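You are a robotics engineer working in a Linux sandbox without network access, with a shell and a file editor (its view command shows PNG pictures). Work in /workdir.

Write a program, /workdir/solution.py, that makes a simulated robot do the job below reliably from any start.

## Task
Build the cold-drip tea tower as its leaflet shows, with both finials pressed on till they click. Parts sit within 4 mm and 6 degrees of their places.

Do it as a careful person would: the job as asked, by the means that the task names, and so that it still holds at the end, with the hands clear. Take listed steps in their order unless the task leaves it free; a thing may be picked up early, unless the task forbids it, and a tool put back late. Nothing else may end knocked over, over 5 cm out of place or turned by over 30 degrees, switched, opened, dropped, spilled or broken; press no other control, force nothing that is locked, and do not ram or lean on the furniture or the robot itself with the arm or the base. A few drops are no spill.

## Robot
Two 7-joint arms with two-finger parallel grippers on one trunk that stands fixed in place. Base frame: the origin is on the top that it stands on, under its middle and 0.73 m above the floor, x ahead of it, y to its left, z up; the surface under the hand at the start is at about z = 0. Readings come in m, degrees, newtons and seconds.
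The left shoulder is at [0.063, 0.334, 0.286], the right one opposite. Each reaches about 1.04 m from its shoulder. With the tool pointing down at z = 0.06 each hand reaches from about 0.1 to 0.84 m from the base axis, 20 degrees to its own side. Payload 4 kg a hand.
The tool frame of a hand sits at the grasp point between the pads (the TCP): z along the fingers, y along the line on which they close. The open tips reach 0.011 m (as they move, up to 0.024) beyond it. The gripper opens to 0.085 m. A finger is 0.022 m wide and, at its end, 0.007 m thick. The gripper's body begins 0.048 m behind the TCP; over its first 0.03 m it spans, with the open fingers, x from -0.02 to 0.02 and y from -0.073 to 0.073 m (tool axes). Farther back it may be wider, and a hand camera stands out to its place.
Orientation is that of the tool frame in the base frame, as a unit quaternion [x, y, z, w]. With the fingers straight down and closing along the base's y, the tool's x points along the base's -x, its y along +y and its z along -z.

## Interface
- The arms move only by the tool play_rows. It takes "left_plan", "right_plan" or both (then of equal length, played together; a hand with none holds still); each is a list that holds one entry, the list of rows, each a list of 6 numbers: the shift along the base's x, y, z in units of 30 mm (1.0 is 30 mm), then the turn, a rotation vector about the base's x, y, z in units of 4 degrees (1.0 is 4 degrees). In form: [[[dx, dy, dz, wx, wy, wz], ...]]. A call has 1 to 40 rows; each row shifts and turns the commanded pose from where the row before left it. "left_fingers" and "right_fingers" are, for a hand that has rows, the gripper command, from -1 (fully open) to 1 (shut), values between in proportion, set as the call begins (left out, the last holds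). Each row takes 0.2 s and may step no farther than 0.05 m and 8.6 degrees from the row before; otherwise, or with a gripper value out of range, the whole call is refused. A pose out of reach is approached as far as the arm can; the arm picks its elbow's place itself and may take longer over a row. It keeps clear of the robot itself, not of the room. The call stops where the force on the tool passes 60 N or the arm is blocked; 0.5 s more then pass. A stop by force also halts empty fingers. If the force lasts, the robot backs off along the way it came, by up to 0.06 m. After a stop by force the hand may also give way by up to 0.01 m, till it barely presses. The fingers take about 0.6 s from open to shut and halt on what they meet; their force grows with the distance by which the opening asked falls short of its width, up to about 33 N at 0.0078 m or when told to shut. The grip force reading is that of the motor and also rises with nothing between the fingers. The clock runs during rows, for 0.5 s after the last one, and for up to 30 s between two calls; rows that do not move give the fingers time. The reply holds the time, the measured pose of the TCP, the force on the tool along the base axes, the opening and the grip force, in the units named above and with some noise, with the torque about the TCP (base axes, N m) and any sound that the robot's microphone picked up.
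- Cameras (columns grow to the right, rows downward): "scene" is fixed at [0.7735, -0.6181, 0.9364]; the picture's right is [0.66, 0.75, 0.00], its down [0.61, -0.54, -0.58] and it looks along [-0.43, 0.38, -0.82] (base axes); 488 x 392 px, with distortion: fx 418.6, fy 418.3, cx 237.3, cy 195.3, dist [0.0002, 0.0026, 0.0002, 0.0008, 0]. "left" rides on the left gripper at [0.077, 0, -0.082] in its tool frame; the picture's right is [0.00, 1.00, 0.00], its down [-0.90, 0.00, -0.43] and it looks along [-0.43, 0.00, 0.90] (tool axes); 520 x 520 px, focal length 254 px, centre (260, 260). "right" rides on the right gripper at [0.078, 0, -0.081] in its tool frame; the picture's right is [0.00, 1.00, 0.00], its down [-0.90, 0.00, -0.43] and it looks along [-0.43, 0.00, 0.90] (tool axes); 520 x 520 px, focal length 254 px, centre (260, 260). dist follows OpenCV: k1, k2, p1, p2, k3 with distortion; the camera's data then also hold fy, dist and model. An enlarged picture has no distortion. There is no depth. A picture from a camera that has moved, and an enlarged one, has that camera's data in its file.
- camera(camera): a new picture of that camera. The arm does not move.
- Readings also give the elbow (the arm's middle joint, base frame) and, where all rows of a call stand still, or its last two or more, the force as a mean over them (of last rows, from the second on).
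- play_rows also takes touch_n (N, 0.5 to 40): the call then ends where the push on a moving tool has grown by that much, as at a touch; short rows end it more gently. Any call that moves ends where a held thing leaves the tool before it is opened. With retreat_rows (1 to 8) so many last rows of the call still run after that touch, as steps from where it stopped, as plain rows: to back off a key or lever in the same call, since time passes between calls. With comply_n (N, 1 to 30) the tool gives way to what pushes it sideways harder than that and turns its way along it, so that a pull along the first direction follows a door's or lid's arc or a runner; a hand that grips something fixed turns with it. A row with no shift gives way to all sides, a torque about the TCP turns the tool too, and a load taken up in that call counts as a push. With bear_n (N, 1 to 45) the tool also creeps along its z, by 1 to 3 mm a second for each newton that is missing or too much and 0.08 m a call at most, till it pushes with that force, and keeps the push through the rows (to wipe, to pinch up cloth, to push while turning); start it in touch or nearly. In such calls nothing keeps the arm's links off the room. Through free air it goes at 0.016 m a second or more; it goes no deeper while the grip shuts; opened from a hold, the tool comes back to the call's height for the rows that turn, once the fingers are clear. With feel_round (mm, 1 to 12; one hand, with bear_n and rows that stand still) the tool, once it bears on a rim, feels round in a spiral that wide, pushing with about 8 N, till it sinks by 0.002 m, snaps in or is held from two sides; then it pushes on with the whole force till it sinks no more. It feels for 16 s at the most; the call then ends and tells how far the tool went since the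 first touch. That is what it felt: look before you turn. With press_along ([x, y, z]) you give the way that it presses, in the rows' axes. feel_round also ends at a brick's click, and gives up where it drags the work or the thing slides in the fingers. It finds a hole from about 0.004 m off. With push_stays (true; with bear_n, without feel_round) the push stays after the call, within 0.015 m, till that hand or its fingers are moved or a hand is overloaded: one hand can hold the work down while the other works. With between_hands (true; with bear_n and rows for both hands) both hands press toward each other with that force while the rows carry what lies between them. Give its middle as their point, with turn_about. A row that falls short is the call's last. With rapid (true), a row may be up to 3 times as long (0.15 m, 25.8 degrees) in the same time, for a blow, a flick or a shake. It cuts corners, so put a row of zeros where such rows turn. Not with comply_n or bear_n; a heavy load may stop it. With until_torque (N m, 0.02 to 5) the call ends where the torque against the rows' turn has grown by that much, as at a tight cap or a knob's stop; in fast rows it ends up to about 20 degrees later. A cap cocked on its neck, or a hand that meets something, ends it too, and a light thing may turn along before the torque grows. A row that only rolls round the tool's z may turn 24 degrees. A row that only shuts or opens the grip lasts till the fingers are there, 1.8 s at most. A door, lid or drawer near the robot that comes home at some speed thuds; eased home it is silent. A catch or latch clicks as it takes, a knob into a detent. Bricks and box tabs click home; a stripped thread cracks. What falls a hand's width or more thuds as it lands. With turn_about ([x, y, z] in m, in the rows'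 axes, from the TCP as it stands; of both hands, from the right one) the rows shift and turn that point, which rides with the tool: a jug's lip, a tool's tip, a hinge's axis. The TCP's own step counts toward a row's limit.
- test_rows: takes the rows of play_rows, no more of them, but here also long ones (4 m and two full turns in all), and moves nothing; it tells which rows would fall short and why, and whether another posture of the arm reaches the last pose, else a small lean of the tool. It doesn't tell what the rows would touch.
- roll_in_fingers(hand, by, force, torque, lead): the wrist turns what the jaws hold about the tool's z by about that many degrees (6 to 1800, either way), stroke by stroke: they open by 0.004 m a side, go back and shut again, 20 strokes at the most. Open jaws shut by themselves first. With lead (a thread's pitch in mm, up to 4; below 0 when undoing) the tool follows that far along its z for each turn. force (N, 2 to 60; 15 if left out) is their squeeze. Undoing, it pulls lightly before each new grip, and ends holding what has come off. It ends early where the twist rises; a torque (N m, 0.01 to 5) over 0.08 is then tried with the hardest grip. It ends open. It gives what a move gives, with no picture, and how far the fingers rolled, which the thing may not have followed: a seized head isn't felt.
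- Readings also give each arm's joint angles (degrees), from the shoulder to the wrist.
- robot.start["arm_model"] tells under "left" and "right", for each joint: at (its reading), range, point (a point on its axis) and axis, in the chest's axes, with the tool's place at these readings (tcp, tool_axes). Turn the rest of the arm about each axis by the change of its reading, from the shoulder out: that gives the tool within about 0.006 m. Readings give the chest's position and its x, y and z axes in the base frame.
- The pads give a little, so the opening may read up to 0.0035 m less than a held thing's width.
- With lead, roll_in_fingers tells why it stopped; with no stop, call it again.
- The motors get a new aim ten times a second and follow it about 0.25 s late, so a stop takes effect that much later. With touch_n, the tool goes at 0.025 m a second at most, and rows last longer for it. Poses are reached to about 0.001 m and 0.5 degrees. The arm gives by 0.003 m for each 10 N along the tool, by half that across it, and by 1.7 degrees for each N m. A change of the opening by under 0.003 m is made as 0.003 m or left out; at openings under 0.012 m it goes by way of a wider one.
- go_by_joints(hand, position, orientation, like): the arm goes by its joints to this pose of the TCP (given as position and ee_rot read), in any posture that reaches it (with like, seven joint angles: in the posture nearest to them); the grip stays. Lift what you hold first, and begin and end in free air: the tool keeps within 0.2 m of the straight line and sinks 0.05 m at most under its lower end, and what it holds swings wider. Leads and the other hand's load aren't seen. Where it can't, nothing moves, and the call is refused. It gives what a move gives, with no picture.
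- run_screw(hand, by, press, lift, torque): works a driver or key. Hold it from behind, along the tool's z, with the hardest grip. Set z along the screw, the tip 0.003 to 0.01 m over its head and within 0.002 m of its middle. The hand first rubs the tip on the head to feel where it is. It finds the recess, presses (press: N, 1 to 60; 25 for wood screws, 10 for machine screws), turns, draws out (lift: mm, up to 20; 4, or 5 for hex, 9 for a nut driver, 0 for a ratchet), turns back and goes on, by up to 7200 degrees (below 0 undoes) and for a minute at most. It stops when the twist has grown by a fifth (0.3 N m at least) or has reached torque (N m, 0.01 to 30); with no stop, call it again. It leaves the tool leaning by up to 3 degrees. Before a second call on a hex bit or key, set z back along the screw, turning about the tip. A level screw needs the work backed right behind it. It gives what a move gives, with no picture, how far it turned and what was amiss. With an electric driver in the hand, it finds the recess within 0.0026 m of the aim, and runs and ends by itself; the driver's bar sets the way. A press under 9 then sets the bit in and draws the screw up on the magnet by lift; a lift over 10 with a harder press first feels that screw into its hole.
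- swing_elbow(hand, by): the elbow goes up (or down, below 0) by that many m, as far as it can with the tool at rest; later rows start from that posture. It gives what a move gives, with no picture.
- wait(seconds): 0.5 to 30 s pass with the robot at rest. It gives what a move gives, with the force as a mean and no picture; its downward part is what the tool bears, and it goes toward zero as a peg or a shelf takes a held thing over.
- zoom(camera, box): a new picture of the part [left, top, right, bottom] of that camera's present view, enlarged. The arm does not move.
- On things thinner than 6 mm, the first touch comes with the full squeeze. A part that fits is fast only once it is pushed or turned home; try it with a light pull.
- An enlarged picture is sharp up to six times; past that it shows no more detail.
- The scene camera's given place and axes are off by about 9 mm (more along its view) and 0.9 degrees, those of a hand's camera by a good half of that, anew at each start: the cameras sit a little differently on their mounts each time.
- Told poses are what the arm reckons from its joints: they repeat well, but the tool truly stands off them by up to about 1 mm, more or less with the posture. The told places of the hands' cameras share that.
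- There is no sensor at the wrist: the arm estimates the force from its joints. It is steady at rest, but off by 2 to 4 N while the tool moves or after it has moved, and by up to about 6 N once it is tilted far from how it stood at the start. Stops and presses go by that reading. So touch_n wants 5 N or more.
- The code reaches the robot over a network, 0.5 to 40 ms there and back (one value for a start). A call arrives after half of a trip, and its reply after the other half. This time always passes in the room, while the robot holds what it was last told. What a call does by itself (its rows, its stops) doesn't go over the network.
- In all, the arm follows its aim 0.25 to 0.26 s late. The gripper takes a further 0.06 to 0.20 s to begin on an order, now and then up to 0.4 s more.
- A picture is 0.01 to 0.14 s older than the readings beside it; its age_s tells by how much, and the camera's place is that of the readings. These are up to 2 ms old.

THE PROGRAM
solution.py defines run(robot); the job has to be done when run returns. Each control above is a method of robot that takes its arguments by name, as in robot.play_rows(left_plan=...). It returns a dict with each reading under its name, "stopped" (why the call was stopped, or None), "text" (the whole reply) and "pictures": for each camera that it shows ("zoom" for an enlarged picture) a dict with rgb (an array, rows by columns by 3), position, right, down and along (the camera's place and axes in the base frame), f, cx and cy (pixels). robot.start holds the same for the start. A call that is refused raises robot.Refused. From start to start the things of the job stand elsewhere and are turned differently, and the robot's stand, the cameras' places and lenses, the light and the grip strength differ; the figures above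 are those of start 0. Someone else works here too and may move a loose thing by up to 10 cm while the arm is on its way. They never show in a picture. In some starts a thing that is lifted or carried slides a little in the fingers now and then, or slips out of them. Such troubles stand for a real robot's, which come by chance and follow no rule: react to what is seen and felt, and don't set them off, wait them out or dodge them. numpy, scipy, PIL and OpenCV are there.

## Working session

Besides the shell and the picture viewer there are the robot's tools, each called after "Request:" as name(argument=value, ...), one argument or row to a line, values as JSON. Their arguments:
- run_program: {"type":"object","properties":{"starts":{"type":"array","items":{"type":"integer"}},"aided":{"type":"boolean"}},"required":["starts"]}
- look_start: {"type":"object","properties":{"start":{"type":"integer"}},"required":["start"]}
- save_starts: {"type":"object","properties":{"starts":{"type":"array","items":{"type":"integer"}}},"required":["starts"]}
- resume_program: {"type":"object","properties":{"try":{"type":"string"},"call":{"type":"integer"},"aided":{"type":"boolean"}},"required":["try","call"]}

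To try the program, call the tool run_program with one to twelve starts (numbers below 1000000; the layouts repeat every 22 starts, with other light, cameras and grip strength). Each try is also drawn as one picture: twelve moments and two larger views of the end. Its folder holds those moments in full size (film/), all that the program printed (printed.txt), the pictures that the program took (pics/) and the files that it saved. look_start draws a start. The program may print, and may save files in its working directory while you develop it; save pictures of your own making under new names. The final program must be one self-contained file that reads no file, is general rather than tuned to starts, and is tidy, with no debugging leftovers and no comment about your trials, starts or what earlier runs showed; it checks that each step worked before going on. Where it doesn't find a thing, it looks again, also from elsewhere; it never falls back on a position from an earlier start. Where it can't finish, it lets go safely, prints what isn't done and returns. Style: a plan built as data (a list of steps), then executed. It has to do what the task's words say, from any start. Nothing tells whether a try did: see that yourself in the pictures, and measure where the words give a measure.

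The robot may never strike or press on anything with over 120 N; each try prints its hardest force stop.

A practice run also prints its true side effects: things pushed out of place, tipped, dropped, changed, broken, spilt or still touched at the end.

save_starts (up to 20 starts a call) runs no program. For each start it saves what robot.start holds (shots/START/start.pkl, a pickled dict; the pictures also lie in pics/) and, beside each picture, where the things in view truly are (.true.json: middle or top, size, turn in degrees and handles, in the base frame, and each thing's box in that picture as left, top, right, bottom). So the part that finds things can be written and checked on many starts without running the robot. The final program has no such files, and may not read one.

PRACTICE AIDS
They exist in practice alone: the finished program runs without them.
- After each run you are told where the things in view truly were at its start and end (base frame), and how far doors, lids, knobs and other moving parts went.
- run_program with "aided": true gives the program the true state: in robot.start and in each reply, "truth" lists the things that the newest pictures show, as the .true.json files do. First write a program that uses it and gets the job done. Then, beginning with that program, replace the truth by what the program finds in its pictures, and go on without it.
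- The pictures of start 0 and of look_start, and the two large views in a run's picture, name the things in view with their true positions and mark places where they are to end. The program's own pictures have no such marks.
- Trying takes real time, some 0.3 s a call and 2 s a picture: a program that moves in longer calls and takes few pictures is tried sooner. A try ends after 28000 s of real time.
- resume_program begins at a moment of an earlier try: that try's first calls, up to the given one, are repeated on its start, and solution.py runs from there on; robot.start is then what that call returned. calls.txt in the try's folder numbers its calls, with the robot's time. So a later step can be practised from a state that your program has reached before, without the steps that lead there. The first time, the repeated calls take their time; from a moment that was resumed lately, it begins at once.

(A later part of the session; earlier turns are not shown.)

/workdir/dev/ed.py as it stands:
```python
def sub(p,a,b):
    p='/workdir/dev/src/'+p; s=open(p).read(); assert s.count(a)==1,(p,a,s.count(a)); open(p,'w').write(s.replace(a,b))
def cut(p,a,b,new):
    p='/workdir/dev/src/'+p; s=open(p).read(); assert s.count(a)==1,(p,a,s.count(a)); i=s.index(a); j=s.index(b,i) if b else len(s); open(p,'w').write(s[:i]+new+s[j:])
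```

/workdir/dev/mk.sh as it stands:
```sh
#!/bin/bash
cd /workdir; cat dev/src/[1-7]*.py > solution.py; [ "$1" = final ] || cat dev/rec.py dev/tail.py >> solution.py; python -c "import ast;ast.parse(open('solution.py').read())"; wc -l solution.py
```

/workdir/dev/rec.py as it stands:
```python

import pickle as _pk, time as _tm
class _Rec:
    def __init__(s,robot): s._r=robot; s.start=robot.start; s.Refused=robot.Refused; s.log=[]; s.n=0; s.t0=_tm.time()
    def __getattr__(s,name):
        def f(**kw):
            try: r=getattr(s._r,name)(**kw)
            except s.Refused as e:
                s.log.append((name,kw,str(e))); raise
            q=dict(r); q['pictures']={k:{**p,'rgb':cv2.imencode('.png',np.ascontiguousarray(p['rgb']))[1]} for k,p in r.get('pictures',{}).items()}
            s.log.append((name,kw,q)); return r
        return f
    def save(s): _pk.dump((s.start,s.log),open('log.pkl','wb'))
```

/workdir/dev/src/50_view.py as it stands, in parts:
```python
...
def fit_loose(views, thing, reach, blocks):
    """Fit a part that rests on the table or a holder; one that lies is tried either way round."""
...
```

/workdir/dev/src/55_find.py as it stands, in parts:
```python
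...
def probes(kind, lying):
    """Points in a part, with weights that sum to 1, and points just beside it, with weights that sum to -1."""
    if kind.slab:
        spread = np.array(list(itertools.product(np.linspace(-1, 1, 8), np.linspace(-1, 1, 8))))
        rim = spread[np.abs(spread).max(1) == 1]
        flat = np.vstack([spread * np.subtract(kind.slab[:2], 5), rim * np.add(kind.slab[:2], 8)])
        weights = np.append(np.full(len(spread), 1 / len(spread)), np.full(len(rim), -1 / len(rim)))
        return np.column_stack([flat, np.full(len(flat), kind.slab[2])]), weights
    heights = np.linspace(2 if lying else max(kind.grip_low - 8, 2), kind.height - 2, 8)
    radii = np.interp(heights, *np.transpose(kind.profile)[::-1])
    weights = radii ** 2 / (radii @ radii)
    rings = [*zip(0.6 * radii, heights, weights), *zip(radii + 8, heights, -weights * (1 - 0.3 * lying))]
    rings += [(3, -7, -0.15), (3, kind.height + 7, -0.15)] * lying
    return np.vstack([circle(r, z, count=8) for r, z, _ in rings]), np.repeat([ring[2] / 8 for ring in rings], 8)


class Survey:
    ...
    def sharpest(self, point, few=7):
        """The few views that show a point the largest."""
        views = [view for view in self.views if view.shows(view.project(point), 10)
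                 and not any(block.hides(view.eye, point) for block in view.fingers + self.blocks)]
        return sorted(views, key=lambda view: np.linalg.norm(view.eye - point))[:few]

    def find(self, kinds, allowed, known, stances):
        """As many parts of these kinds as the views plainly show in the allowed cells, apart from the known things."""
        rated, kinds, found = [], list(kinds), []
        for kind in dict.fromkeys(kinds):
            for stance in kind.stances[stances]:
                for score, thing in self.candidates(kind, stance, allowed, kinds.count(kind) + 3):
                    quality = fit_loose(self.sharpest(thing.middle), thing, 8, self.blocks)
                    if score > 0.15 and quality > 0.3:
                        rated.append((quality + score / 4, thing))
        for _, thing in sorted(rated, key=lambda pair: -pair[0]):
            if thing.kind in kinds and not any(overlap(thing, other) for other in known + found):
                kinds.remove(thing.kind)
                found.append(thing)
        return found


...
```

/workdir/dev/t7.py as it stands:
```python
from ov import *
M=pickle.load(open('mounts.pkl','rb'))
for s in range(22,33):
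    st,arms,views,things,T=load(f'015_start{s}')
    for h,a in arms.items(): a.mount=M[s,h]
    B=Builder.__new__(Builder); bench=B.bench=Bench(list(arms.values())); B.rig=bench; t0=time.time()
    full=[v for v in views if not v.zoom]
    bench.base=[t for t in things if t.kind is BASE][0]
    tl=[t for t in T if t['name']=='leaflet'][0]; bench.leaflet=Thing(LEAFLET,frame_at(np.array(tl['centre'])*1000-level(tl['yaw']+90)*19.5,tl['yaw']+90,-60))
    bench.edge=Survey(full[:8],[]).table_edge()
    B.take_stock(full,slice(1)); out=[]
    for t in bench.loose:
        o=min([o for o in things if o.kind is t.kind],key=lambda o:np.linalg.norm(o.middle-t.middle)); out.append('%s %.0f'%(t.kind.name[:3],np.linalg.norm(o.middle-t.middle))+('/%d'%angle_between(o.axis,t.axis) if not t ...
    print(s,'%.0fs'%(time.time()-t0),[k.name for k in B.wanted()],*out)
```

```bash
cd /workdir/dev; python - <<'E'
from ed import *
sub('55_find.py','fit_loose(self.sharpest(thing.middle), thing, 8, self.blocks)','fit_loose(self.sharpest(thing.middle), thing, np.clip(kind.radius / 2, 8, 13), self.blocks)')
sub('55_find.py','2 if lying else max(','2 if lying or kind.tint == "glass" else max(')
E
python t7.py | cut -c1-200; ./mk.sh
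```

```text
22 16s [] lid 2 she 3 bra 3 she 3 bra 4 fin 1/0 lea 1 wal 2 wal 3 fin 1/3 dri 2 fla 2 bre 1 wat 1
23 16s [] lid 1 she 2 bra 4 fin 1/0 bra 2 fin 1/0 lea 1 she 3 wal 2 wal 3 bre 2 wat 1 dri 2 fla 2
24 16s [] lid 1 she 1 she 2 bra 4 bra 5 wal 3 fin 1/1 wal 5 lea 2 fin 2/162 bre 2 wat 1 dri 2 fla 2
25 17s [] lid 2 she 1 fin 3/1 bra 1 lea 2 she 1 bra 3 wal 2 wal 1 fin 1/15 bre 0 wat 1 fla 4 dri 1
26 17s [] lid 0 she 1 she 1 fin 2/0 lea 1 bra 1 bra 2 fin 1/0 wal 1 wal 1 wat 3 fla 2 bre 0 dri 2
27 16s [] lid 2 bra 1 bra 1 she 2 fin 1/0 she 1 lea 2 wal 1 fin 3/161 bre 3 dri 1 wat 2 fla 3 wal 7
28 16s [] lid 1 wal 2 bra 5 she 2 wal 2 fin 1/0 she 1 fin 2/1 bra 3 lea 2 dri 2 bre 2 wat 2 fla 4
29 16s [] lid 1 she 1 she 1 bra 1 bra 1 wal 1 fin 1/1 wal 1 lea 1 dri 1 fin 7/10 bre 0 wat 1 fla 3
30 16s [] lid 1 bra 4 fin 1/0 she 1 she 1 bra 3 fin 1/1 lea 1 wal 3 wal 3 dri 2 bre 2 wat 2 fla 1
31 17s [] she 2 lid 1 bra 2 she 1 bra 1 fin 1/2 wal 2 wal 2 fin 2/5 lea 1 dri 1 wat 1 bre 0 fla 3
32 17s [] she 2 she 2 bra 2 wal 2 bra 1 lea 1 lid 1 fin 3/167 dri 2 wat 1 bre 2 fin 3/148 fla 2 wal 11
1591 solution.py
```

Request:
run_program(
  starts=[22,24,25,26,27,28],
  aided=true,
)

```text
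start 22: the program ran to its end; ended at 594 s after 388 calls; force stops 0; side effects: none; picture: runs/018_start22/film.png
truly, at the start (base frame, m): tower base middle [0.293, -0.177, 0.02], turned 139.0 degrees; drip flask middle [0.172, -0.319, 0.04], turned -37.0 degrees; walnut column middle [0.653, -0.323, 0.067], turned 124.0 degrees; brass column middle [0.595, -0.363, 0.059], turned 124.0 degrees; tower shelf middle [0.487, -0.435, 0.021], turned 136.0 degrees; walnut column middle [0.611, -0.261, 0.067], turned 124.0 degrees; brass column middle [0.553, -0.301, 0.059], turned 124.0 degrees; tower shelf middle [0.425, -0.5, 0.021], turned 136.0 degrees; short brew glass middle [0.112, -0.12, 0.032], turned -90.0 degrees; leaf basket middle [0.209, 0.097, 0.024], turned 168.0 degrees; tall water glass middle [0.361, -0.381, 0.044], turned -46.0 degrees; tank lid middle [0.146, -0.023, 0.009], turned 76.0 degrees; drip needle middle [0.546, -0.227, 0.071], turned 124.0 degrees; tower finial middle [0.445, -0.157, 0.011], turned 50.0 degrees; tower finial middle [0.505, -0.121, 0.011], turned 25.0 degrees; shelf rest middle [0.456, -0.468, 0.008], turned 136.0 degrees
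truly, at the end (base frame, m): tower base middle [0.293, -0.177, 0.02], turned 139.0 degrees; drip flask middle [0.293, -0.178, 0.056], turned -48.0 degrees; walnut column middle [0.338, -0.217, 0.083], turned 98.0 degrees; brass column middle [0.338, -0.217, 0.18], turned 97.0 degrees; tower shelf middle [0.293, -0.178, 0.217], turned 139.0 degrees; walnut column middle [0.248, -0.138, 0.083], turned 83.0 degrees; brass column middle [0.248, -0.138, 0.18], turned 128.0 degrees; tower shelf middle [0.293, -0.177, 0.122], turned 139.0 degrees; short brew glass middle [0.292, -0.178, 0.145], turned -70.0 degrees; leaf basket middle [0.293, -0.177, 0.163], turned 127.0 degrees; tall water glass middle [0.293, -0.178, 0.252], turned -59.0 degrees; tank lid middle [0.294, -0.18, 0.299], turned 51.0 degrees; drip needle middle [0.294, -0.179, 0.277], turned 98.0 degrees; tower finial middle [0.247, -0.138, 0.236], turned 62.0 degrees; tower finial middle [0.339, -0.217, 0.236], turned -89.0 degrees; leaflet middle [0.184, -0.623, 0.133], turned 120.0 degrees
panel 6: seat the shelf: the base is not where it was
panel 6: seat the shelf: the base is not where it was
The tower is built.
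t 593.5 real 665

start 24: the program ran to its end; ended at 605 s after 325 calls; force stops 0; side effects: tower shelf is still touched; picture: runs/018_start24/film.png
truly, at the start (base frame, m): tower base middle [0.32, 0.11, 0.02], turned 180.0 degrees; drip flask middle [0.158, 0.264, 0.04], turned -155.0 degrees; walnut column middle [0.685, 0.266, 0.067], turned 178.0 degrees; brass column middle [0.683, 0.196, 0.059], turned 178.0 degrees; tower shelf middle [0.574, 0.087, 0.021], turned 169.0 degrees; walnut column middle [0.61, 0.268, 0.067], turned 178.0 degrees; brass column middle [0.608, 0.198, 0.059], turned 178.0 degrees; tower shelf middle [0.556, -0.001, 0.021], turned 169.0 degrees; short brew glass middle [0.174, -0.105, 0.032], turned -96.0 degrees; leaf basket middle [0.407, 0.232, 0.024], turned -144.0 degrees; tall water glass middle [0.279, -0.018, 0.044], turned 8.0 degrees; tank lid middle [0.305, 0.253, 0.009], turned 11.0 degrees; drip needle middle [0.544, 0.235, 0.071], turned 178.0 degrees; tower finial middle [0.1, 0.088, 0.011], turned 165.0 degrees; tower finial middle [0.411, 0.313, 0.011], turned -131.0 degrees; leaflet middle [0.488, -0.249, 0.133], turned -160.0 degrees
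truly, at the end (base frame, m): tower base middle [0.322, 0.108, 0.02], turned -178.0 degrees; drip flask middle [0.322, 0.108, 0.056], turned -138.0 degrees; walnut column middle [0.261, 0.106, 0.083], turned -133.0 degrees; brass column middle [0.382, 0.11, 0.18], turned -164.0 degrees; tower shelf middle [0.322, 0.107, 0.122], turned -178.0 degrees; walnut column middle [0.382, 0.11, 0.083], turned 135.0 degrees; brass column middle [0.262, 0.106, 0.18], turned -164.0 degrees; tower shelf middle [0.221, 0.673, 0.415], turned -115.0 degrees; short brew glass middle [0.322, 0.107, 0.145], turned -64.0 degrees; leaf basket middle [0.323, 0.107, 0.163], turned -143.0 degrees; tall water glass middle [0.279, -0.018, 0.044], turned 8.0 degrees; tank lid middle [0.305, 0.253, 0.009], turned 11.0 degrees; drip needle middle [0.544, 0.235, 0.071], turned 178.0 degrees; tower finial middle [0.1, 0.088, 0.011], turned 165.0 degrees; tower finial middle [0.411, 0.313, 0.011], turned -131.0 degrees; leaflet middle [0.488, -0.249, 0.133], turned -160.0 degrees
panel 2: seat the walnut column (first): the walnut column did not go down onto its seat
panel 2: seat the walnut column (first): the walnut column did not go down onto its seat
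panel 6: seat the shelf: the shelf did not go down onto its seat
panel 6: seat the shelf: the shelf did not go down onto its seat
panel 6: seat the shelf: the shelf did not go down onto its seat
panel 6: seat the shelf: the shelf did not go down onto its seat
panel 6: seat the shelf: the shelf did not go down onto its seat
panel 6: seat the shelf: the shelf did not go down onto its seat
Stopped: the shelf did not go down onto its seat. Not done: panel 6: seat the shelf; panel 6: seat the finial (first); panel 6: press the finial (first); panel 6: seat the finial (second); panel 6: press the finial (second); panel 7: seat the water glass; panel 8: seat the lid; panel 8: seat the drip needle
t 605.2 real 800

start 25: the program ran to its end; ended at 590 s after 345 calls; force stops 0; side effects: none; picture: runs/018_start25/film.png
truly, at the start (base frame, m): tower base middle [0.309, -0.321, 0.02], turned -135.0 degrees; drip flask middle [0.201, 0.05, 0.04], turned -69.0 degrees; walnut column middle [0.658, -0.264, 0.067], turned 144.0 degrees; brass column middle [0.617, -0.321, 0.059], turned 144.0 degrees; tower shelf middle [0.447, -0.474, 0.021], turned 137.0 degrees; walnut column middle [0.598, -0.22, 0.067], turned 144.0 degrees; brass column middle [0.556, -0.277, 0.059], turned 144.0 degrees; tower shelf middle [0.386, -0.54, 0.021], turned 137.0 degrees; short brew glass middle [0.148, -0.224, 0.032], turned -114.0 degrees; leaf basket middle [0.326, -0.071, 0.024], turned 25.0 degrees; tall water glass middle [0.017, -0.157, 0.044], turned -158.0 degrees; tank lid middle [0.249, -0.14, 0.009], turned 25.0 degrees; drip needle middle [0.524, -0.21, 0.071], turned 144.0 degrees; tower finial middle [0.35, -0.165, 0.011], turned -26.0 degrees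; tower finial middle [0.227, -0.054, 0.011], turned 92.0 degrees; shelf rest middle [0.417, -0.507, 0.008], turned 137.0 degrees
truly, at the end (base frame, m): tower base middle [0.309, -0.321, 0.02], turned -135.0 degrees; drip flask middle [0.309, -0.322, 0.056], turned -100.0 degrees; walnut column middle [0.352, -0.279, 0.083], turned 174.0 degrees; brass column middle [0.352, -0.279, 0.18], turned -171.0 degrees; tower shelf middle [0.309, -0.322, 0.217], turned -135.0 degrees; walnut column middle [0.266, -0.363, 0.083], turned -172.0 degrees; brass column middle [0.266, -0.363, 0.18], turned -174.0 degrees; tower shelf middle [0.309, -0.321, 0.122], turned -136.0 degrees; short brew glass middle [0.31, -0.321, 0.145], turned -84.0 degrees; leaf basket middle [0.311, -0.321, 0.163], turned -13.0 degrees; tall water glass middle [0.017, -0.157, 0.044], turned -158.0 degrees; tank lid middle [0.249, -0.14, 0.009], turned 25.0 degrees; drip needle middle [0.524, -0.21, 0.071], turned 144.0 degrees; tower finial middle [0.35, -0.165, 0.011], turned -26.0 degrees; tower finial middle [0.314, -0.322, 0.178], turned 110.0 degrees; shelf rest middle [0.417, -0.507, 0.008], turned 137.0 degrees
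panel 6: press the finial (first): the finial did not click
panel 6: press the finial (first): the finial did not click
panel 6: press the finial (first): the finial did not click
panel 6: press the finial (first): the finial did not click
panel 6: press the finial (first): the finial did not click
panel 6: press the finial (first): the finial did not click
Stopped: the finial did not click. Not done: panel 6: press the finial (first); panel 6: seat the finial (second); panel 6: press the finial (second); panel 7: seat the water glass; panel 8: seat the lid; panel 8: seat the drip needle
t 590.3 real 626

start 26: the program ran to its end; ended at 270 s after 129 calls; force stops 0; side effects: tower flask is still touched; picture: runs/018_start26/film.png
truly, at the start (base frame, m): tower base middle [0.301, -0.134, 0.02], turned -116.0 degrees; drip flask middle [0.149, 0.077, 0.04], turned 0.0 degrees; walnut column middle [0.651, -0.218, 0.067], turned 130.0 degrees; brass column middle [0.597, -0.263, 0.059], turned 130.0 degrees; tower shelf middle [0.47, -0.271, 0.021], turned 122.0 degrees; walnut column middle [0.602, -0.16, 0.067], turned 130.0 degrees; brass column middle [0.549, -0.206, 0.059], turned 130.0 degrees; tower shelf middle [0.394, -0.319, 0.021], turned 122.0 degrees; short brew glass middle [0.184, 0.246, 0.032], turned 38.0 degrees; leaf basket middle [0.286, 0.071, 0.024], turned 75.0 degrees; tall water glass middle [0.114, -0.118, 0.044], turned -144.0 degrees; tank lid middle [0.403, 0.038, 0.009], turned -46.0 degrees; drip needle middle [0.533, -0.133, 0.071], turned 130.0 degrees; tower finial middle [0.51, -0.052, 0.011], turned 60.0 degrees; tower finial middle [0.166, 0.169, 0.011], turned 84.0 degrees; leaflet middle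 [0.317, -0.553, 0.133], turned 126.0 degrees
truly, at the end (base frame, m): tower base middle [0.29, -0.134, 0.02], turned -120.0 degrees; drip flask middle [0.382, -0.533, 0.406], turned -107.0 degrees; walnut column middle [0.651, -0.218, 0.067], turned 130.0 degrees; brass column middle [0.597, -0.263, 0.059], turned 130.0 degrees; tower shelf middle [0.47, -0.271, 0.021], turned 122.0 degrees; walnut column middle [0.602, -0.16, 0.067], turned 130.0 degrees; brass column middle [0.549, -0.206, 0.059], turned 130.0 degrees; tower shelf middle [0.394, -0.319, 0.021], turned 122.0 degrees; short brew glass middle [0.184, 0.246, 0.032], turned 38.0 degrees; leaf basket middle [0.286, 0.071, 0.024], turned 75.0 degrees; tall water glass middle [0.114, -0.118, 0.044], turned -144.0 degrees; tank lid middle [0.403, 0.038, 0.009], turned -46.0 degrees; drip needle middle [0.533, -0.133, 0.071], turned 130.0 degrees; tower finial middle [0.51, -0.052, 0.011], turned 60.0 degrees; tower finial middle [0.166, 0.169, 0.011], turned 84.0 degrees; leaflet middle [0.317, -0.553, 0.133], turned 126.0 degrees
panel 2: seat the flask: the flask did not go down onto its seat
panel 2: seat the flask: the flask did not go down onto its seat
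panel 2: seat the flask: the flask did not go down onto its seat
panel 2: seat the flask: the flask did not go down onto its seat
panel 2: seat the flask: the flask did not go down onto its seat
panel 2: seat the flask: the flask did not go down onto its seat
Stopped: the flask did not go down onto its seat. Not done: panel 2: seat the flask; panel 2: seat the walnut column (first); panel 2: seat the walnut column (second); panel 3: seat the shelf; panel 4: seat the brew glass; panel 4: seat the leaf basket; panel 5: seat the brass column (first); panel 5: seat the brass column (second); panel 6: seat the shelf; panel 6: seat the finial (first); panel 6: press the finial (first); panel 6: seat the finial (second); panel 6: press the finial (second); panel 7: seat the water glass; panel 8: seat the lid; panel 8: seat the drip needle
t 269.5 real 342

start 27: the program ran to its end; ended at 388 s after 261 calls; force stops 0; side effects: none; picture: runs/018_start27/film.png
truly, at the start (base frame, m): tower base middle [0.3, 0.143, 0.02], turned 178.0 degrees; drip flask middle [0.027, 0.101, 0.04], turned -12.0 degrees; walnut column middle [0.667, 0.26, 0.067], turned 163.0 degrees; brass column middle [0.647, 0.194, 0.059], turned 163.0 degrees; tower shelf middle [0.591, 0.095, 0.021], turned 169.0 degrees; walnut column middle [0.595, 0.282, 0.067], turned 163.0 degrees; brass column middle [0.575, 0.215, 0.059], turned 163.0 degrees; tower shelf middle [0.574, 0.007, 0.021], turned 169.0 degrees; short brew glass middle [0.065, -0.127, 0.032], turned 50.0 degrees; leaf basket middle [0.172, -0.053, 0.024], turned 57.0 degrees; tall water glass middle [0.262, -0.011, 0.044], turned -169.0 degrees; tank lid middle [-0.055, 0.201, 0.009], turned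 118.0 degrees; drip needle middle [0.523, 0.268, 0.071], turned 163.0 degrees; tower finial middle [0.17, 0.247, 0.011], turned 26.0 degrees; tower finial middle [0.31, 0.266, 0.011], turned -82.0 degrees; leaflet middle [0.535, -0.206, 0.133], turned -170.0 degrees
truly, at the end (base frame, m): tower base middle [0.3, 0.143, 0.02], turned 178.0 degrees; drip flask middle [0.301, 0.144, 0.056], turned -30.0 degrees; walnut column middle [0.36, 0.141, 0.083], turned 131.0 degrees; brass column middle [0.36, 0.141, 0.18], turned 176.0 degrees; tower shelf middle [0.3, 0.143, 0.122], turned 178.0 degrees; walnut column middle [0.24, 0.145, 0.083], turned 131.0 degrees; brass column middle [0.241, 0.145, 0.18], turned 176.0 degrees; tower shelf middle [0.301, 0.144, 0.217], turned 178.0 degrees; short brew glass middle [0.3, 0.143, 0.145], turned 63.0 degrees; leaf basket middle [0.3, 0.143, 0.163], turned 145.0 degrees; tall water glass middle [0.262, -0.011, 0.044], turned -169.0 degrees; tank lid middle [-0.055, 0.201, 0.009], turned 118.0 degrees; drip needle middle [0.523, 0.268, 0.071], turned 163.0 degrees; tower finial middle [0.17, 0.247, 0.011], turned 26.0 degrees; tower finial middle [0.31, 0.266, 0.011], turned -82.0 degrees; leaflet middle [0.535, -0.206, 0.133], turned -170.0 degrees
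panel 6: seat the finial (first): no clear path for the right hand
panel 6: seat the finial (first): no clear path for the right hand
panel 6: seat the finial (first): no clear path for the right hand
panel 6: seat the finial (first): no clear path for the right hand
panel 6: seat the finial (first): no clear path for the right hand
panel 6: seat the finial (first): no clear path for the right hand
Stopped: no clear path for the right hand. Not done: panel 6: seat the finial (first); panel 6: press the finial (first); panel 6: seat the finial (second); panel 6: press the finial (second); panel 7: seat the water glass; panel 8: seat the lid; panel 8: seat the drip needle
t 387.5 real 422

start 28: the program ran to its end; ended at 180 s after 87 calls; force stops 0; side effects: none; picture: runs/018_start28/film.png
truly, at the start (base frame, m): tower base middle [0.35, 0.115, 0.02], turned -175.0 degrees; drip flask middle [0.109, 0.008, 0.04], turned -106.0 degrees; walnut column middle [0.644, 0.307, 0.067], turned 172.0 degrees; brass column middle [0.634, 0.238, 0.059], turned 172.0 degrees; tower shelf middle [0.56, 0.15, 0.021], turned -169.0 degrees; walnut column middle [0.57, 0.318, 0.067], turned 172.0 degrees; brass column middle [0.559, 0.248, 0.059], turned 172.0 degrees; tower shelf middle [0.577, 0.062, 0.021], turned -169.0 degrees; short brew glass middle [0.195, -0.002, 0.032], turned 37.0 degrees; leaf basket middle [0.105, 0.142, 0.024], turned 172.0 degrees; tall water glass middle [0.295, -0.041, 0.044], turned -67.0 degrees; tank lid middle [0.111, -0.172, 0.009], turned -114.0 degrees; drip needle middle [0.5, 0.293, 0.071], turned 172.0 degrees; tower finial middle [0.355, 0.305, 0.011], turned -97.0 degrees; tower finial middle [0.184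, 0.268, 0.011], turned -12.0 degrees; leaflet middle [0.452, -0.273, 0.133], turned -172.0 degrees
truly, at the end (base frame, m): tower base middle [0.35, 0.115, 0.02], turned -175.0 degrees; drip flask middle [0.35, 0.115, 0.056], turned -67.0 degrees; walnut column middle [0.644, 0.307, 0.067], turned 172.0 degrees; brass column middle [0.634, 0.238, 0.059], turned 172.0 degrees; tower shelf middle [0.56, 0.15, 0.021], turned -169.0 degrees; walnut column middle [0.57, 0.318, 0.067], turned 172.0 degrees; brass column middle [0.559, 0.248, 0.059], turned 172.0 degrees; tower shelf middle [0.577, 0.062, 0.021], turned -169.0 degrees; short brew glass middle [0.195, -0.002, 0.032], turned 37.0 degrees; leaf basket middle [0.105, 0.142, 0.024], turned 172.0 degrees; tall water glass middle [0.295, -0.041, 0.044], turned -67.0 degrees; tank lid middle [0.111, -0.172, 0.009], turned -114.0 degrees; drip needle middle [0.5, 0.293, 0.071], turned 172.0 degrees; tower finial middle [0.355, 0.305, 0.011], turned -97.0 degrees; tower finial middle [0.184, 0.268, 0.011], turned -12.0 degrees; leaflet middle [0.452, -0.273, 0.133], turned -172.0 degrees
panel 2: seat the flask: the right hand was held up: out of reach
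panel 2: seat the flask: no flask was found
panel 2: seat the flask: no flask was found
panel 2: seat the flask: no flask was found
panel 2: seat the flask: no flask was found
panel 2: seat the flask: no flask was found
Stopped: no flask was found. Not done: panel 2: seat the flask; panel 2: seat the walnut column (first); panel 2: seat the walnut column (second); panel 3: seat the shelf; panel 4: seat the brew glass; panel 4: seat the leaf basket; panel 5: seat the brass column (first); panel 5: seat the brass column (second); panel 6: seat the shelf; panel 6: seat the finial (first); panel 6: press the finial (first); panel 6: seat the finial (second); panel 6: press the finial (second); panel 7: seat the water glass; panel 8: seat the lid; panel 8: seat the drip needle
t 180.1 real 205
```

```bash
cd /workdir/dev; wc -l src/*; cat src/10_head* src/20_parts* src/30_arm*
```

```text
  134 src/10_head.py
  155 src/20_parts.py
  223 src/30_arm.py
  250 src/40_bench.py
  206 src/50_view.py
  140 src/55_find.py
   72 src/60_rig.py
  361 src/70_job.py
 1541 total
"""Build the cold-drip tea tower with two arms and their hand cameras.

The job is the list PLAN, which follows the leaflet. Every part is found in the
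hand cameras' pictures, picked by whichever hand suits it, measured in the
fingers, lowered onto its seat by feel and then checked by eye.

Lengths are in millimetres and angles in degrees. A frame is a 4 x 4 matrix in the
base frame. A hand pose is [x, y, z, heading, tilt]: the fingers close along a level
line, the hand's camera lies towards the heading, and a positive tilt leans the
wrist that way.
"""
import contextlib
import itertools
from dataclasses import dataclass, field

import cv2
import numpy as np
from scipy.ndimage import gaussian_filter1d, maximum_filter1d
from scipy.spatial.transform import Rotation
from scipy.stats import qmc


class Setback(Exception):
    """A move or a check did not go as it should."""


class NoPath(Setback):
    """A pose cannot be reached without coming too near to something."""


class Missing(Setback):
    """A thing is not where it was last seen."""

    def __init__(self, thing):
        super().__init__(f"the {thing.kind.name} is not where it was")
        self.thing = thing


# ---------------------------------------------------------------- geometry

UP = np.array([0.0, 0.0, 1.0])


def wrap(angle):
    return (angle + 180) % 360 - 180


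def level(heading):
    """The level unit vectors with these headings."""
    a = np.radians(heading)
    return np.stack([np.cos(a), np.sin(a), np.zeros_like(a)], -1)


def heading_of(vector):
    return np.degrees(np.arctan2(vector[..., 1], vector[..., 0]))


def unit(vector):
    return vector / np.maximum(np.linalg.norm(vector, axis=-1, keepdims=True), 1e-9)


def frame_at(origin, heading=0.0, lean=0.0):
    """A frame whose x axis has this heading and whose z axis leans towards it."""
    frame = np.eye(4)
    frame[:3, :3] = Rotation.from_euler("ZY", [heading, lean], degrees=True).as_matrix()
    frame[:3, 3] = origin
    return frame


def placed(frame, points):
    return np.asarray(points, float) @ frame[:3, :3].T + frame[:3, 3]


def within(frame, points):
    return (points - frame[:3, 3]) @ frame[:3, :3]


def nudged(frame, change):
    """The frame after a shift along its own axes and a turn about them."""
    step = np.eye(4)
    step[:3, :3] = Rotation.from_rotvec(change[3:], degrees=True).as_matrix()
    step[:3, 3] = change[:3]
    return frame @ step


def angle_between(a, b):
    return np.degrees(np.arccos(np.clip(np.dot(a, b), -1, 1)))


def circle(radius, z, x=0.0, count=24):
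    return level(np.arange(count) * 360 / count) * radius + [x, 0, z]


@dataclass
class Block:
    """A box, or a cylinder along z, about the origin of its frame."""
    frame: np.ndarray
    half: tuple
    round: bool = False

    def distance(self, points):
        """How far each point is from the block; negative inside."""
        local = within(self.frame, points)
        x, y, z = np.moveaxis(np.abs(local) - self.half, -1, 0)
        if self.round:
            side = np.hypot(local[..., 0], local[..., 1]) - self.half[0]
        else:
            side = np.hypot(np.maximum(x, 0), np.maximum(y, 0)) + np.minimum(np.maximum(x, y), 0)
        return np.hypot(np.maximum(side, 0), np.maximum(z, 0)) + np.minimum(np.maximum(side, z), 0)

    def hides(self, eye, points, margin=0.0):
        """Whether the block, grown by a margin, stands between the eye and each point."""
        start, half = within(self.frame, eye), np.add(self.half, margin)
        ray = within(self.frame, points) - start + 1e-9
        enter, leave = (-np.sign(ray) * half - start) / ray, (np.sign(ray) * half - start) / ray
        enter, leave = enter.max(-1), leave.min(-1)
        if self.round:
            flat = (ray[..., :2] ** 2).sum(-1)
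            nearest = -ray[..., :2] @ start[:2] / flat
            chord = np.sqrt(np.maximum(nearest ** 2 + (half[0] ** 2 - start[:2] @ start[:2]) / flat, 0))
            enter, leave = np.maximum(enter, nearest - chord), np.minimum(leave, nearest + chord)
        return np.maximum(enter, 0) < np.minimum(leave, 1)


def box(frame, middle, half):
    return Block(frame @ frame_at(middle), half)


def rod(a, b, radius):
    """The block of a round rod from a to b."""
    a, b = np.array(a, float), np.array(b, float)
    frame = frame_at((a + b) / 2, heading_of(b - a), angle_between(unit(b - a), UP))
    return Block(frame, (radius, radius, np.linalg.norm(b - a) / 2), True)


# ---------------------------------------------------------------- the parts and the plan

@dataclass(frozen=True)
class Kind:
    """The shape of a part about its foot, and how it is gripped and seated."""
    name: str
    tint: str                 # the look of its material
    profile: tuple = ()       # outline of a round part from the foot up: (radius, z)
    slab: tuple = ()          # half length, half width and height of a flat part
    rings: tuple = ()         # the circles that show on it: (radius, z) or (radius, z, x)
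    pegs: tuple = ()          # upright pegs: (radius, z of the top, x)
    width: float = 0          # between the fingers
    grip_low: float = 0       # the lowest z that the fingers may reach
    grip_lying: float = 0     # the z at which it is gripped when it lies on its side
    plunge: float = 0         # how far it sinks after it has met its seat
    stances: tuple = ((0, 0),)    # how it may rest, the usual way first: (lean, z of the foot)

    @property
    def height(self):
        return max([tier[1] for tier in self.profile + self.pegs + self.rings] + list(self.slab[2:]))

    @property
    def radius(self):
        return np.hypot(*self.slab[:2]) if self.slab else max(r for r, _ in self.profile)


PEG_X = 60
BASE = Kind("base", "slate", slab=(100, 60, 22), pegs=((4.3, 39, -PEG_X), (4.3, 39, PEG_X)),
            rings=((32, 22, 0), (3.5, 40.4, -PEG_X), (3.5, 40.4, PEG_X)))
FLASK = Kind("flask", "glass", ((29, 0), (29, 50), (21, 67), (22.5, 80)),
             rings=((29, 0), (29, 50), (22.5, 80), (20.3, 80)),
             width=58, grip_low=32, grip_lying=35, plunge=6, stances=((0, 0), (90, 29)))
WALNUT = Kind("walnut column", "walnut", ((10, 0), (10, 95), (4.5, 95), (4.5, 120), (3.4, 121)),
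              rings=((10, 0), (10, 95), (3.4, 121)),
              width=20, grip_low=66, grip_lying=78, plunge=18, stances=((0, 6), (90, 10)))
SHELF = Kind("shelf", "walnut", slab=(78, 28, 10), rings=((20, 10), (6.4, 10, -PEG_X), (6.4, 10, PEG_X)),
             width=56, grip_low=-4, plunge=26, stances=((0, 16), (0, 0)))
BREW = Kind("brew glass", "glass", ((18, 0), (18, 14), (25, 14), (25, 64)),
            rings=((25, 14), (25, 64), (22.5, 64), (6, 19)),
            width=50, grip_low=32, grip_lying=45, plunge=14, stances=((0, 0), (90, 25)))
BASKET = Kind("leaf basket", "leaves", ((21, 0), (21, 38), (26, 38), (26, 47)),
              rings=((21, 0), (26, 38), (26, 47), (18, 47)), width=52, grip_low=37, plunge=38)
BRASS = Kind("brass column", "brass", ((8, 0), (8, 85), (4.5, 85), (4.5, 105), (3.4, 106)),
             rings=((8, 0), (8, 85), (3.4, 106)),
             width=16, grip_low=56, grip_lying=68, plunge=16, stances=((0, 6), (90, 8)))
FINIAL = Kind("finial", "brass", ((9.5, 0), (9.5, 14), (11, 19), (9, 24.5), (3, 28)),
              rings=((9.5, 0), (9.5, 14)),
              width=22, grip_low=11, grip_lying=19, plunge=11, stances=((85.5, 9.5), (0, 0)))
WATER = Kind("water glass", "glass", ((18, 0), (18, 14), (29, 14), (29, 88)),
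             rings=((29, 14), (29, 88), (26.5, 88), (9.5, 32), (7.5, 32)),
             width=58, grip_low=55, grip_lying=60, plunge=14, stances=((0, 0), (90, 29)))
LID = Kind("lid", "walnut", ((25, 0), (25, 6), (29, 6), (29, 18)), rings=((29, 6), (29, 18), (5, 18)),
           width=58, grip_low=7, plunge=6)
NEEDLE = Kind("drip needle", "slate", ((2.5, 0), (2.5, 86), (9, 86), (9, 102)), rings=((9, 86), (9, 102)),
              width=18, grip_low=87, grip_lying=94, plunge=82, stances=((0, 20), (86, 2.5)))
RACK = Kind("column rack", "beech", slab=(102.5, 60, 22))
REST = Kind("shelf rest", "beech", slab=(55, 45, 6))
LEAFLET = Kind("leaflet", "paper", slab=(153, 210, 1), stances=((-60, 133),))


@dataclass(frozen=True)
class Step:
    """Seat a part on another one, at x along the base and with its foot at z, or press it home there."""
    panel: int                # the leaflet's panel
    action: str
    kind: Kind
    on: Kind
    x: float
    z: float

    def __str__(self):
        side = "" if self.x == 0 else " (first)" if self.x < 0 else " (second)"
        return f"panel {self.panel}: {self.action} the {self.kind.name}{side}"


PLAN = [
    Step(2, "seat", FLASK, BASE, 0, 16),
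    Step(2, "seat", WALNUT, BASE, -PEG_X, 22),
    Step(2, "seat", WALNUT, BASE, PEG_X, 22),
    Step(3, "seat", SHELF, WALNUT, 0, 117),
    Step(4, "seat", BREW, SHELF, 0, 113),
    Step(4, "seat", BASKET, BREW, 0, 139),
    Step(5, "seat", BRASS, WALNUT, -PEG_X, 127),
    Step(5, "seat", BRASS, WALNUT, PEG_X, 127),
    Step(6, "seat", SHELF, BRASS, 0, 212),
    Step(6, "seat", FINIAL, BRASS, -PEG_X, 224),
    Step(6, "press", FINIAL, BRASS, -PEG_X, 222),
    Step(6, "seat", FINIAL, BRASS, PEG_X, 224),
    Step(6, "press", FINIAL, BRASS, PEG_X, 222),
    Step(7, "seat", WATER, SHELF, 0, 208),
    Step(8, "seat", LID, WATER, 0, 290),
    Step(8, "seat", NEEDLE, LID, 0, 226),
]


@dataclass(eq=False)
class Thing:
    kind: Kind
    frame: np.ndarray

    @property
    def foot(self):
        return self.frame[:3, 3]

    @property
    def axis(self):
        return self.frame[:3, 2]

    @property
    def middle(self):
        return self.foot + self.axis * self.kind.height / 2

    @property
    def upright(self):
        return self.axis[2] > 0.9

    @property
    def heading(self):
        return heading_of(self.frame[:3, 1]) - 90

    @property
    def points(self):
        return placed(self.frame, surface_points(self.kind))

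    def copy(self):
        return Thing(self.kind, self.frame.copy())

    def blocks(self, fit=max):
        """Blocks that hold the thing, or with fit=min, blocks that lie inside it."""
        kind, blocks = self.kind, []
        if kind.slab:
            length, width, height = kind.slab
            blocks.append(Block(self.frame @ frame_at([0, 0, height / 2]), (length, width, height / 2)))
        tiers = [(fit(r0, r1), z0, z1, 0) for (r0, z0), (r1, z1) in itertools.pairwise(kind.profile) if z1 > z0]
        for radius, low, high, x in tiers + [(r, 0, top, x) for r, top, x in kind.pegs]:
            middle = self.frame @ frame_at([x, 0, (low + high) / 2])
            blocks.append(Block(middle, (radius, radius, (high - low) / 2), True))
        return blocks


def surface_points(kind):
    """Points spread over the outside of a part, in its own frame."""
    if kind.slab:
        length, width, height = kind.slab
        return np.array(list(itertools.product(np.linspace(-length, length, 9), (-width, 0, width), (0, height))))
    return np.vstack([circle(r0 + (r1 - r0) * t, z0 + (z1 - z0) * t, count=8)
                      for (r0, z0), (r1, z1) in itertools.pairwise(kind.profile)
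                      for t in np.linspace(0, 1, 2 + int((z1 - z0) // 25))])



def solid_blocks(things):
    """Blocks for as much of these things as one cannot see through."""
    return [block for thing in things if thing.kind.tint != "glass" for block in thing.blocks()]

# ---------------------------------------------------------------- arms: reach and clearance

FULL_OPENING = 85
MAST = [rod([0, 0, 0], [0, 0, 60], 52), box(np.eye(4), [0, 0, 75], (48, 32, 25)),
        box(np.eye(4), [-25, 0, 108], (100, 30, 22)), rod([0, 0, 100], [-230, 0, 1000], 26)]
JOINT_LIMITS = np.array([[-165, 165], [-35, 100], [12, 141], [-150, 150], [12, 114], [-160, 160]])


def finger_tip(opening):
    """How far the finger tips reach beyond the grasp point."""
    return np.sqrt(57.15 ** 2 - (36.8 - (FULL_OPENING - opening) / 2) ** 2) - 32.7


def hand_spheres(opening):
    """The hand as spheres (x, y, z, radius) in the tool frame."""
    tip, pad = finger_tip(opening), opening / 2
    finger = [(x, pad + 3, tip - 3, 3) for x in (-8, 0, 8)]
    finger += [(x, pad + 7, tip - back, 7) for x in (-5, 5) for back in (14, 24, 34)]
    finger += [(x, y, z, 13) for x in (-7, 7) for y, z in
               ((pad + 9, tip - 49), (pad + 20, tip - 56), (pad / 2 + 38, -68), (56, -86), (26, -63), (8, -61))]
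    finger += [(62, 27, -152, 27)]
    body = [(0, 0, z, 44) for z in range(-122, -320, -38)]
    body += [(0, 0, -92, 26), (-38, 0, -96, 20), (-38, 0, -116, 20), (85, 0, -100, 25), (55, 0, -118, 12)]
    return np.array(body + finger + [(x, -y, z, r) for x, y, z, r in finger], float)


def finger_blocks(tool, opening):
    """The fingers and the palm, as they stand in the way of the hand's camera."""
    tip, pad = finger_tip(opening), opening / 2
    blocks = [box(tool, [0, 0, -90], (38, 80, 38))]
    for side in (-1, 1):
        root, knuckle = np.array([0, side * 12.7, -84]), np.array([0, side * (pad + 7), tip - 51])
        link = rod(root, knuckle, 6.5)
        blocks += [box(tool, [0, side * (pad + 3.7), tip - 19], (11, 3.7, 19)),
                   box(tool, [0, side * (pad + 10), tip - 34], (13.5, 7, 25)),
                   box(tool, [0, side * (pad + 30), tip - 72], (15, 23, 30)),
                   Block(tool @ link.frame, (6.5, 20, link.half[2] + 6))]
    return blocks


def tool_axes(poses):
    """The tool's axes, as columns, at these hand poses."""
    ahead, tilt = level(poses[..., 3]), np.radians(poses[..., 4:5])
    x = ahead * np.cos(tilt) - UP * np.sin(tilt)
    z = -ahead * np.sin(tilt) - UP * np.cos(tilt)
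    return np.stack([x, np.cross(z, x), z], -1)


def tool_frame(pose):
    frame = np.eye(4)
    frame[:3, :3], frame[:3, 3] = tool_axes(pose), pose[:3]
    return frame


def pose_of(frame):
    heading, along = heading_of(frame[:3, 1]) + 90, frame[:3, 2]
    return np.array([*frame[:3, 3], heading, np.degrees(np.arctan2(-along @ level(heading), -along[2]))])


def pose_with(point_in_tool, point, heading, tilt):
    """The hand pose that brings a point of the tool frame to a point of the room."""
    pose = np.array([0, 0, 0, heading, tilt], float)
    pose[:3] = point - tool_axes(pose) @ point_in_tool
    return pose


def shifted(poses, shift):
    return poses + np.append(shift, [0, 0])


def raised(poses, height):
    return shifted(poses, UP * height)


class Arm:
    """One arm: its geometry, where it stands and what it holds."""

    def __init__(self, name, start):
        self.name = name
        model = start["arm_model"][name]
        points = 1000 * (np.array(model["point"] + [model["tcp"]]) + start["chest position"])
        self.start_points, self.start_axes, self.start_joints = points, np.array(model["axis"]), model["at"]
        self.start_turn = np.transpose(model["tool_axes"])
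        self.shoulder = np.array([points[0, 0], points[0, 1], points[1, 2]])
        self.upper, self.fore, self.hand = np.linalg.norm(points[[3, 5, 7]] - points[[1, 3, 5]], axis=1)
        self.sense = -np.sign(model["axis"][0][2])    # the right arm is the left one's mirror image
        self.mount = np.eye(4)                        # how the camera truly sits, against what is told
        self.held = None
        self.grip = None                              # the held part's frame in the tool frame
        self.read(start)
        self.aim = self.frame                         # where the tool was last told to go
        self.camera = np.linalg.inv(self.frame) @ View(start["pictures"][name], self).told
        self.focal = start["pictures"][name]["f"]

    def read(self, reply):
        self.frame = np.eye(4)
        self.frame[:3, :3] = Rotation.from_quat(reply[self.name + "_ee_rot"]).as_matrix()
        self.frame[:3, 3] = 1000 * np.array(reply[self.name + "_position"])
        self.opening = 1000 * reply[self.name + "_opening"]
        self.force = np.array(reply[self.name + "_wrist_force"])
        self.joints = np.array(reply[self.name + "_joint angles"], float)
        if self.held:
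            self.held.frame = self.frame @ self.grip

    def take(self, thing):
        """Let a part ride with the tool from where it is now."""
        self.held, self.grip = thing, np.linalg.inv(self.frame) @ thing.frame

    @property
    def pose(self):
        return pose_of(self.frame)

    def posture(self, poses):
        """Joint angles (the third is left out: it is zero), elbow and wrist, elbow up."""
        axes = tool_axes(poses)
        wrist = poses[..., :3] - self.hand * axes[..., 2]
        reach = wrist - self.shoulder
        bearing, out = heading_of(reach), np.hypot(reach[..., 0], reach[..., 1])
        cosine = (out ** 2 + reach[..., 2] ** 2 - self.upper ** 2 - self.fore ** 2) / (2 * self.upper * self.fore)
        bend = np.arccos(np.clip(cosine, -1, 1))
        lift = np.arctan2(out, reach[..., 2]) - np.arctan2(self.fore * np.sin(bend),
                                                           self.upper + self.fore * np.cos(bend))
        ahead = level(bearing)
        elbow = self.shoulder + self.upper * (ahead * np.sin(lift)[..., None] + UP * np.cos(lift)[..., None])
        along, side = unit(wrist - elbow), np.cross(UP, ahead)
        turn = np.stack([np.cross(side, along), side, along], -2) @ axes
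        angles = np.degrees([lift, bend, np.arctan2(turn[..., 1, 2], turn[..., 0, 2]),
                             np.arccos(np.clip(turn[..., 2, 2], -1, 1)),
                             np.arctan2(-turn[..., 2, 1], turn[..., 2, 0])])
        return np.stack([-bearing, *angles], -1), elbow, wrist

    def joint_angles(self, pose):
        angles = self.posture(pose)[0]
        return np.insert(angles * [self.sense, 1, 1, self.sense, 1, self.sense], 2, 0)

    def joint_room(self, poses):
        """How far the tightest joint stays from its limit."""
        angles = self.posture(poses)[0]
        return np.minimum(angles - JOINT_LIMITS[:, 0], JOINT_LIMITS[:, 1] - angles).min(-1)

    def chain(self, joints):
        """At these joint angles: a point on each joint's axis and the grasp point, the axes, and the tool's axes."""
        points, axes, turn = self.start_points.copy(), self.start_axes.copy(), self.start_turn
        for i, angle in enumerate(np.radians(joints - self.start_joints)):
            swing = cv2.Rodrigues(axes[i] * angle)[0]
            points[i + 1:] = points[i] + (points[i + 1:] - points[i]) @ swing.T
            axes[i + 1:], turn = axes[i + 1:] @ swing.T, swing @ turn
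        return points, axes, turn

    def follow(self, poses):
        """The elbow's places along these poses, which the arm takes with the least joint motion; None at a limit."""
        joints, elbows = self.joints.copy(), []
        for pose in poses:
            points, axes, turn = self.chain(joints)
            jacobian = np.vstack([np.cross(axes, points[7] - points[:7]).T / 1000, axes.T])
            wanted = np.append((pose[:3] - points[7]) / 1000, cv2.Rodrigues(tool_axes(pose) @ turn.T)[0])
            joints += np.degrees(jacobian.T @ np.linalg.solve(jacobian @ jacobian.T + 1e-5 * np.eye(6), wanted))
            if (np.abs(joints[::2]) > np.maximum(np.abs(self.joints[::2]), 170)).any():
                return None
            elbows.append(points[3])
        return np.array(elbows)

    def unfolding(self):
        """The hand's poses and the elbow's places while the joints go to the elbow-up posture of the present pose."""
        chains = [self.chain(joints) for joints in np.linspace(self.joints, self.joint_angles(self.pose), 9)]
        return (np.array([pose_of(np.column_stack([turn, points[7]])) for points, _, turn in chains]),
                np.array([points[3] for points, _, _ in chains]))

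    def clearance(self, poses, opening, blocks, elbow=None, loaded=False):
        """The least gap between the blocks and the arm, loaded with what it holds or bare, per pose."""
        spheres = hand_spheres(opening)
        if loaded and self.held:
            load = placed(self.grip, surface_points(self.held.kind))
            spheres = np.vstack([spheres, np.column_stack([load, np.zeros(len(load))])])
        _, elbow_up, wrist = self.posture(poses)
        elbow = elbow_up if elbow is None else elbow
        links = [wrist + (elbow - wrist) * t for t in np.linspace(0, 1, 6)]
        links += [elbow + (self.shoulder - elbow) * t for t in (0.15, 0.3, 0.45)]
        points = np.concatenate([poses[:, None, :3] + spheres[:, :3] @ tool_axes(poses).transpose(0, 2, 1),
                                 np.stack(links, 1)], 1)
        radii = np.append(spheres[:, 3], np.full(len(links), 52))
        gap = np.full(len(poses), 60.0)
        for block in blocks:
            near = block.distance(poses[:, :3]) < 900 if max(block.half) > 110 else \
                block.distance(points[:, ::4]).min(1) < 130
            if near.any():
                gap[near] = np.minimum(gap[near], (block.distance(points[near]) - radii).min(1))
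        return gap

    def pedestal(self):
        x, y, z = self.shoulder
        return [rod([x, y, 0], [x, y, z + 50], 58), rod([x, y, z - 110], [x, y, z + 65], 85)]

    def blocks(self, pose):
        """This arm at a pose, as an obstacle for the other one."""
        _, elbow, wrist = self.posture(pose)
        frame = tool_frame(pose)
        return [rod(self.shoulder, elbow + 60 * unit(elbow - self.shoulder), 90),
                rod(elbow, wrist + 50 * unit(wrist - elbow), 90),
                rod(placed(frame, [25, 0, 50]), placed(frame, [25, 0, -350]), 115)]

    def polar(self, pose):
        """A pose as distance and bearing from the shoulder, z, heading against the bearing, and tilt."""
        out = pose[:2] - self.shoulder[:2]
        return np.array([np.hypot(*out), heading_of(out), pose[2], wrap(pose[3] - heading_of(out)), pose[4]])

    def from_polar(self, polar):
        polar = np.asarray(polar, float)
        place = self.shoulder[:2] + polar[..., :1] * level(polar[..., 1])[..., :2]
        return np.concatenate([place, polar[..., 2:3], polar[..., 1:2] + polar[..., 3:4], polar[..., 4:]], -1)

    def sweep(self, corners, stride=36, turn=7.5):
        """Poses, a row apart, along arcs about the shoulder through these polar corners."""
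        poses = [self.from_polar(corners[:1])]
        for a, b in itertools.pairwise(corners):
            d = b - a
            length = np.linalg.norm([d[0], np.radians(d[1]) * max(a[0], b[0]), d[2]])
            rows = int(np.ceil(max(length / stride, np.hypot(d[1] + d[3], d[4]) / turn, abs(d[1]) / turn)))
            if length > 0.01 or rows > 0:
                poses.append(self.from_polar(a + d * np.arange(1, rows + 1)[:, None] / max(rows, 1)))
        return np.vstack(poses)
```

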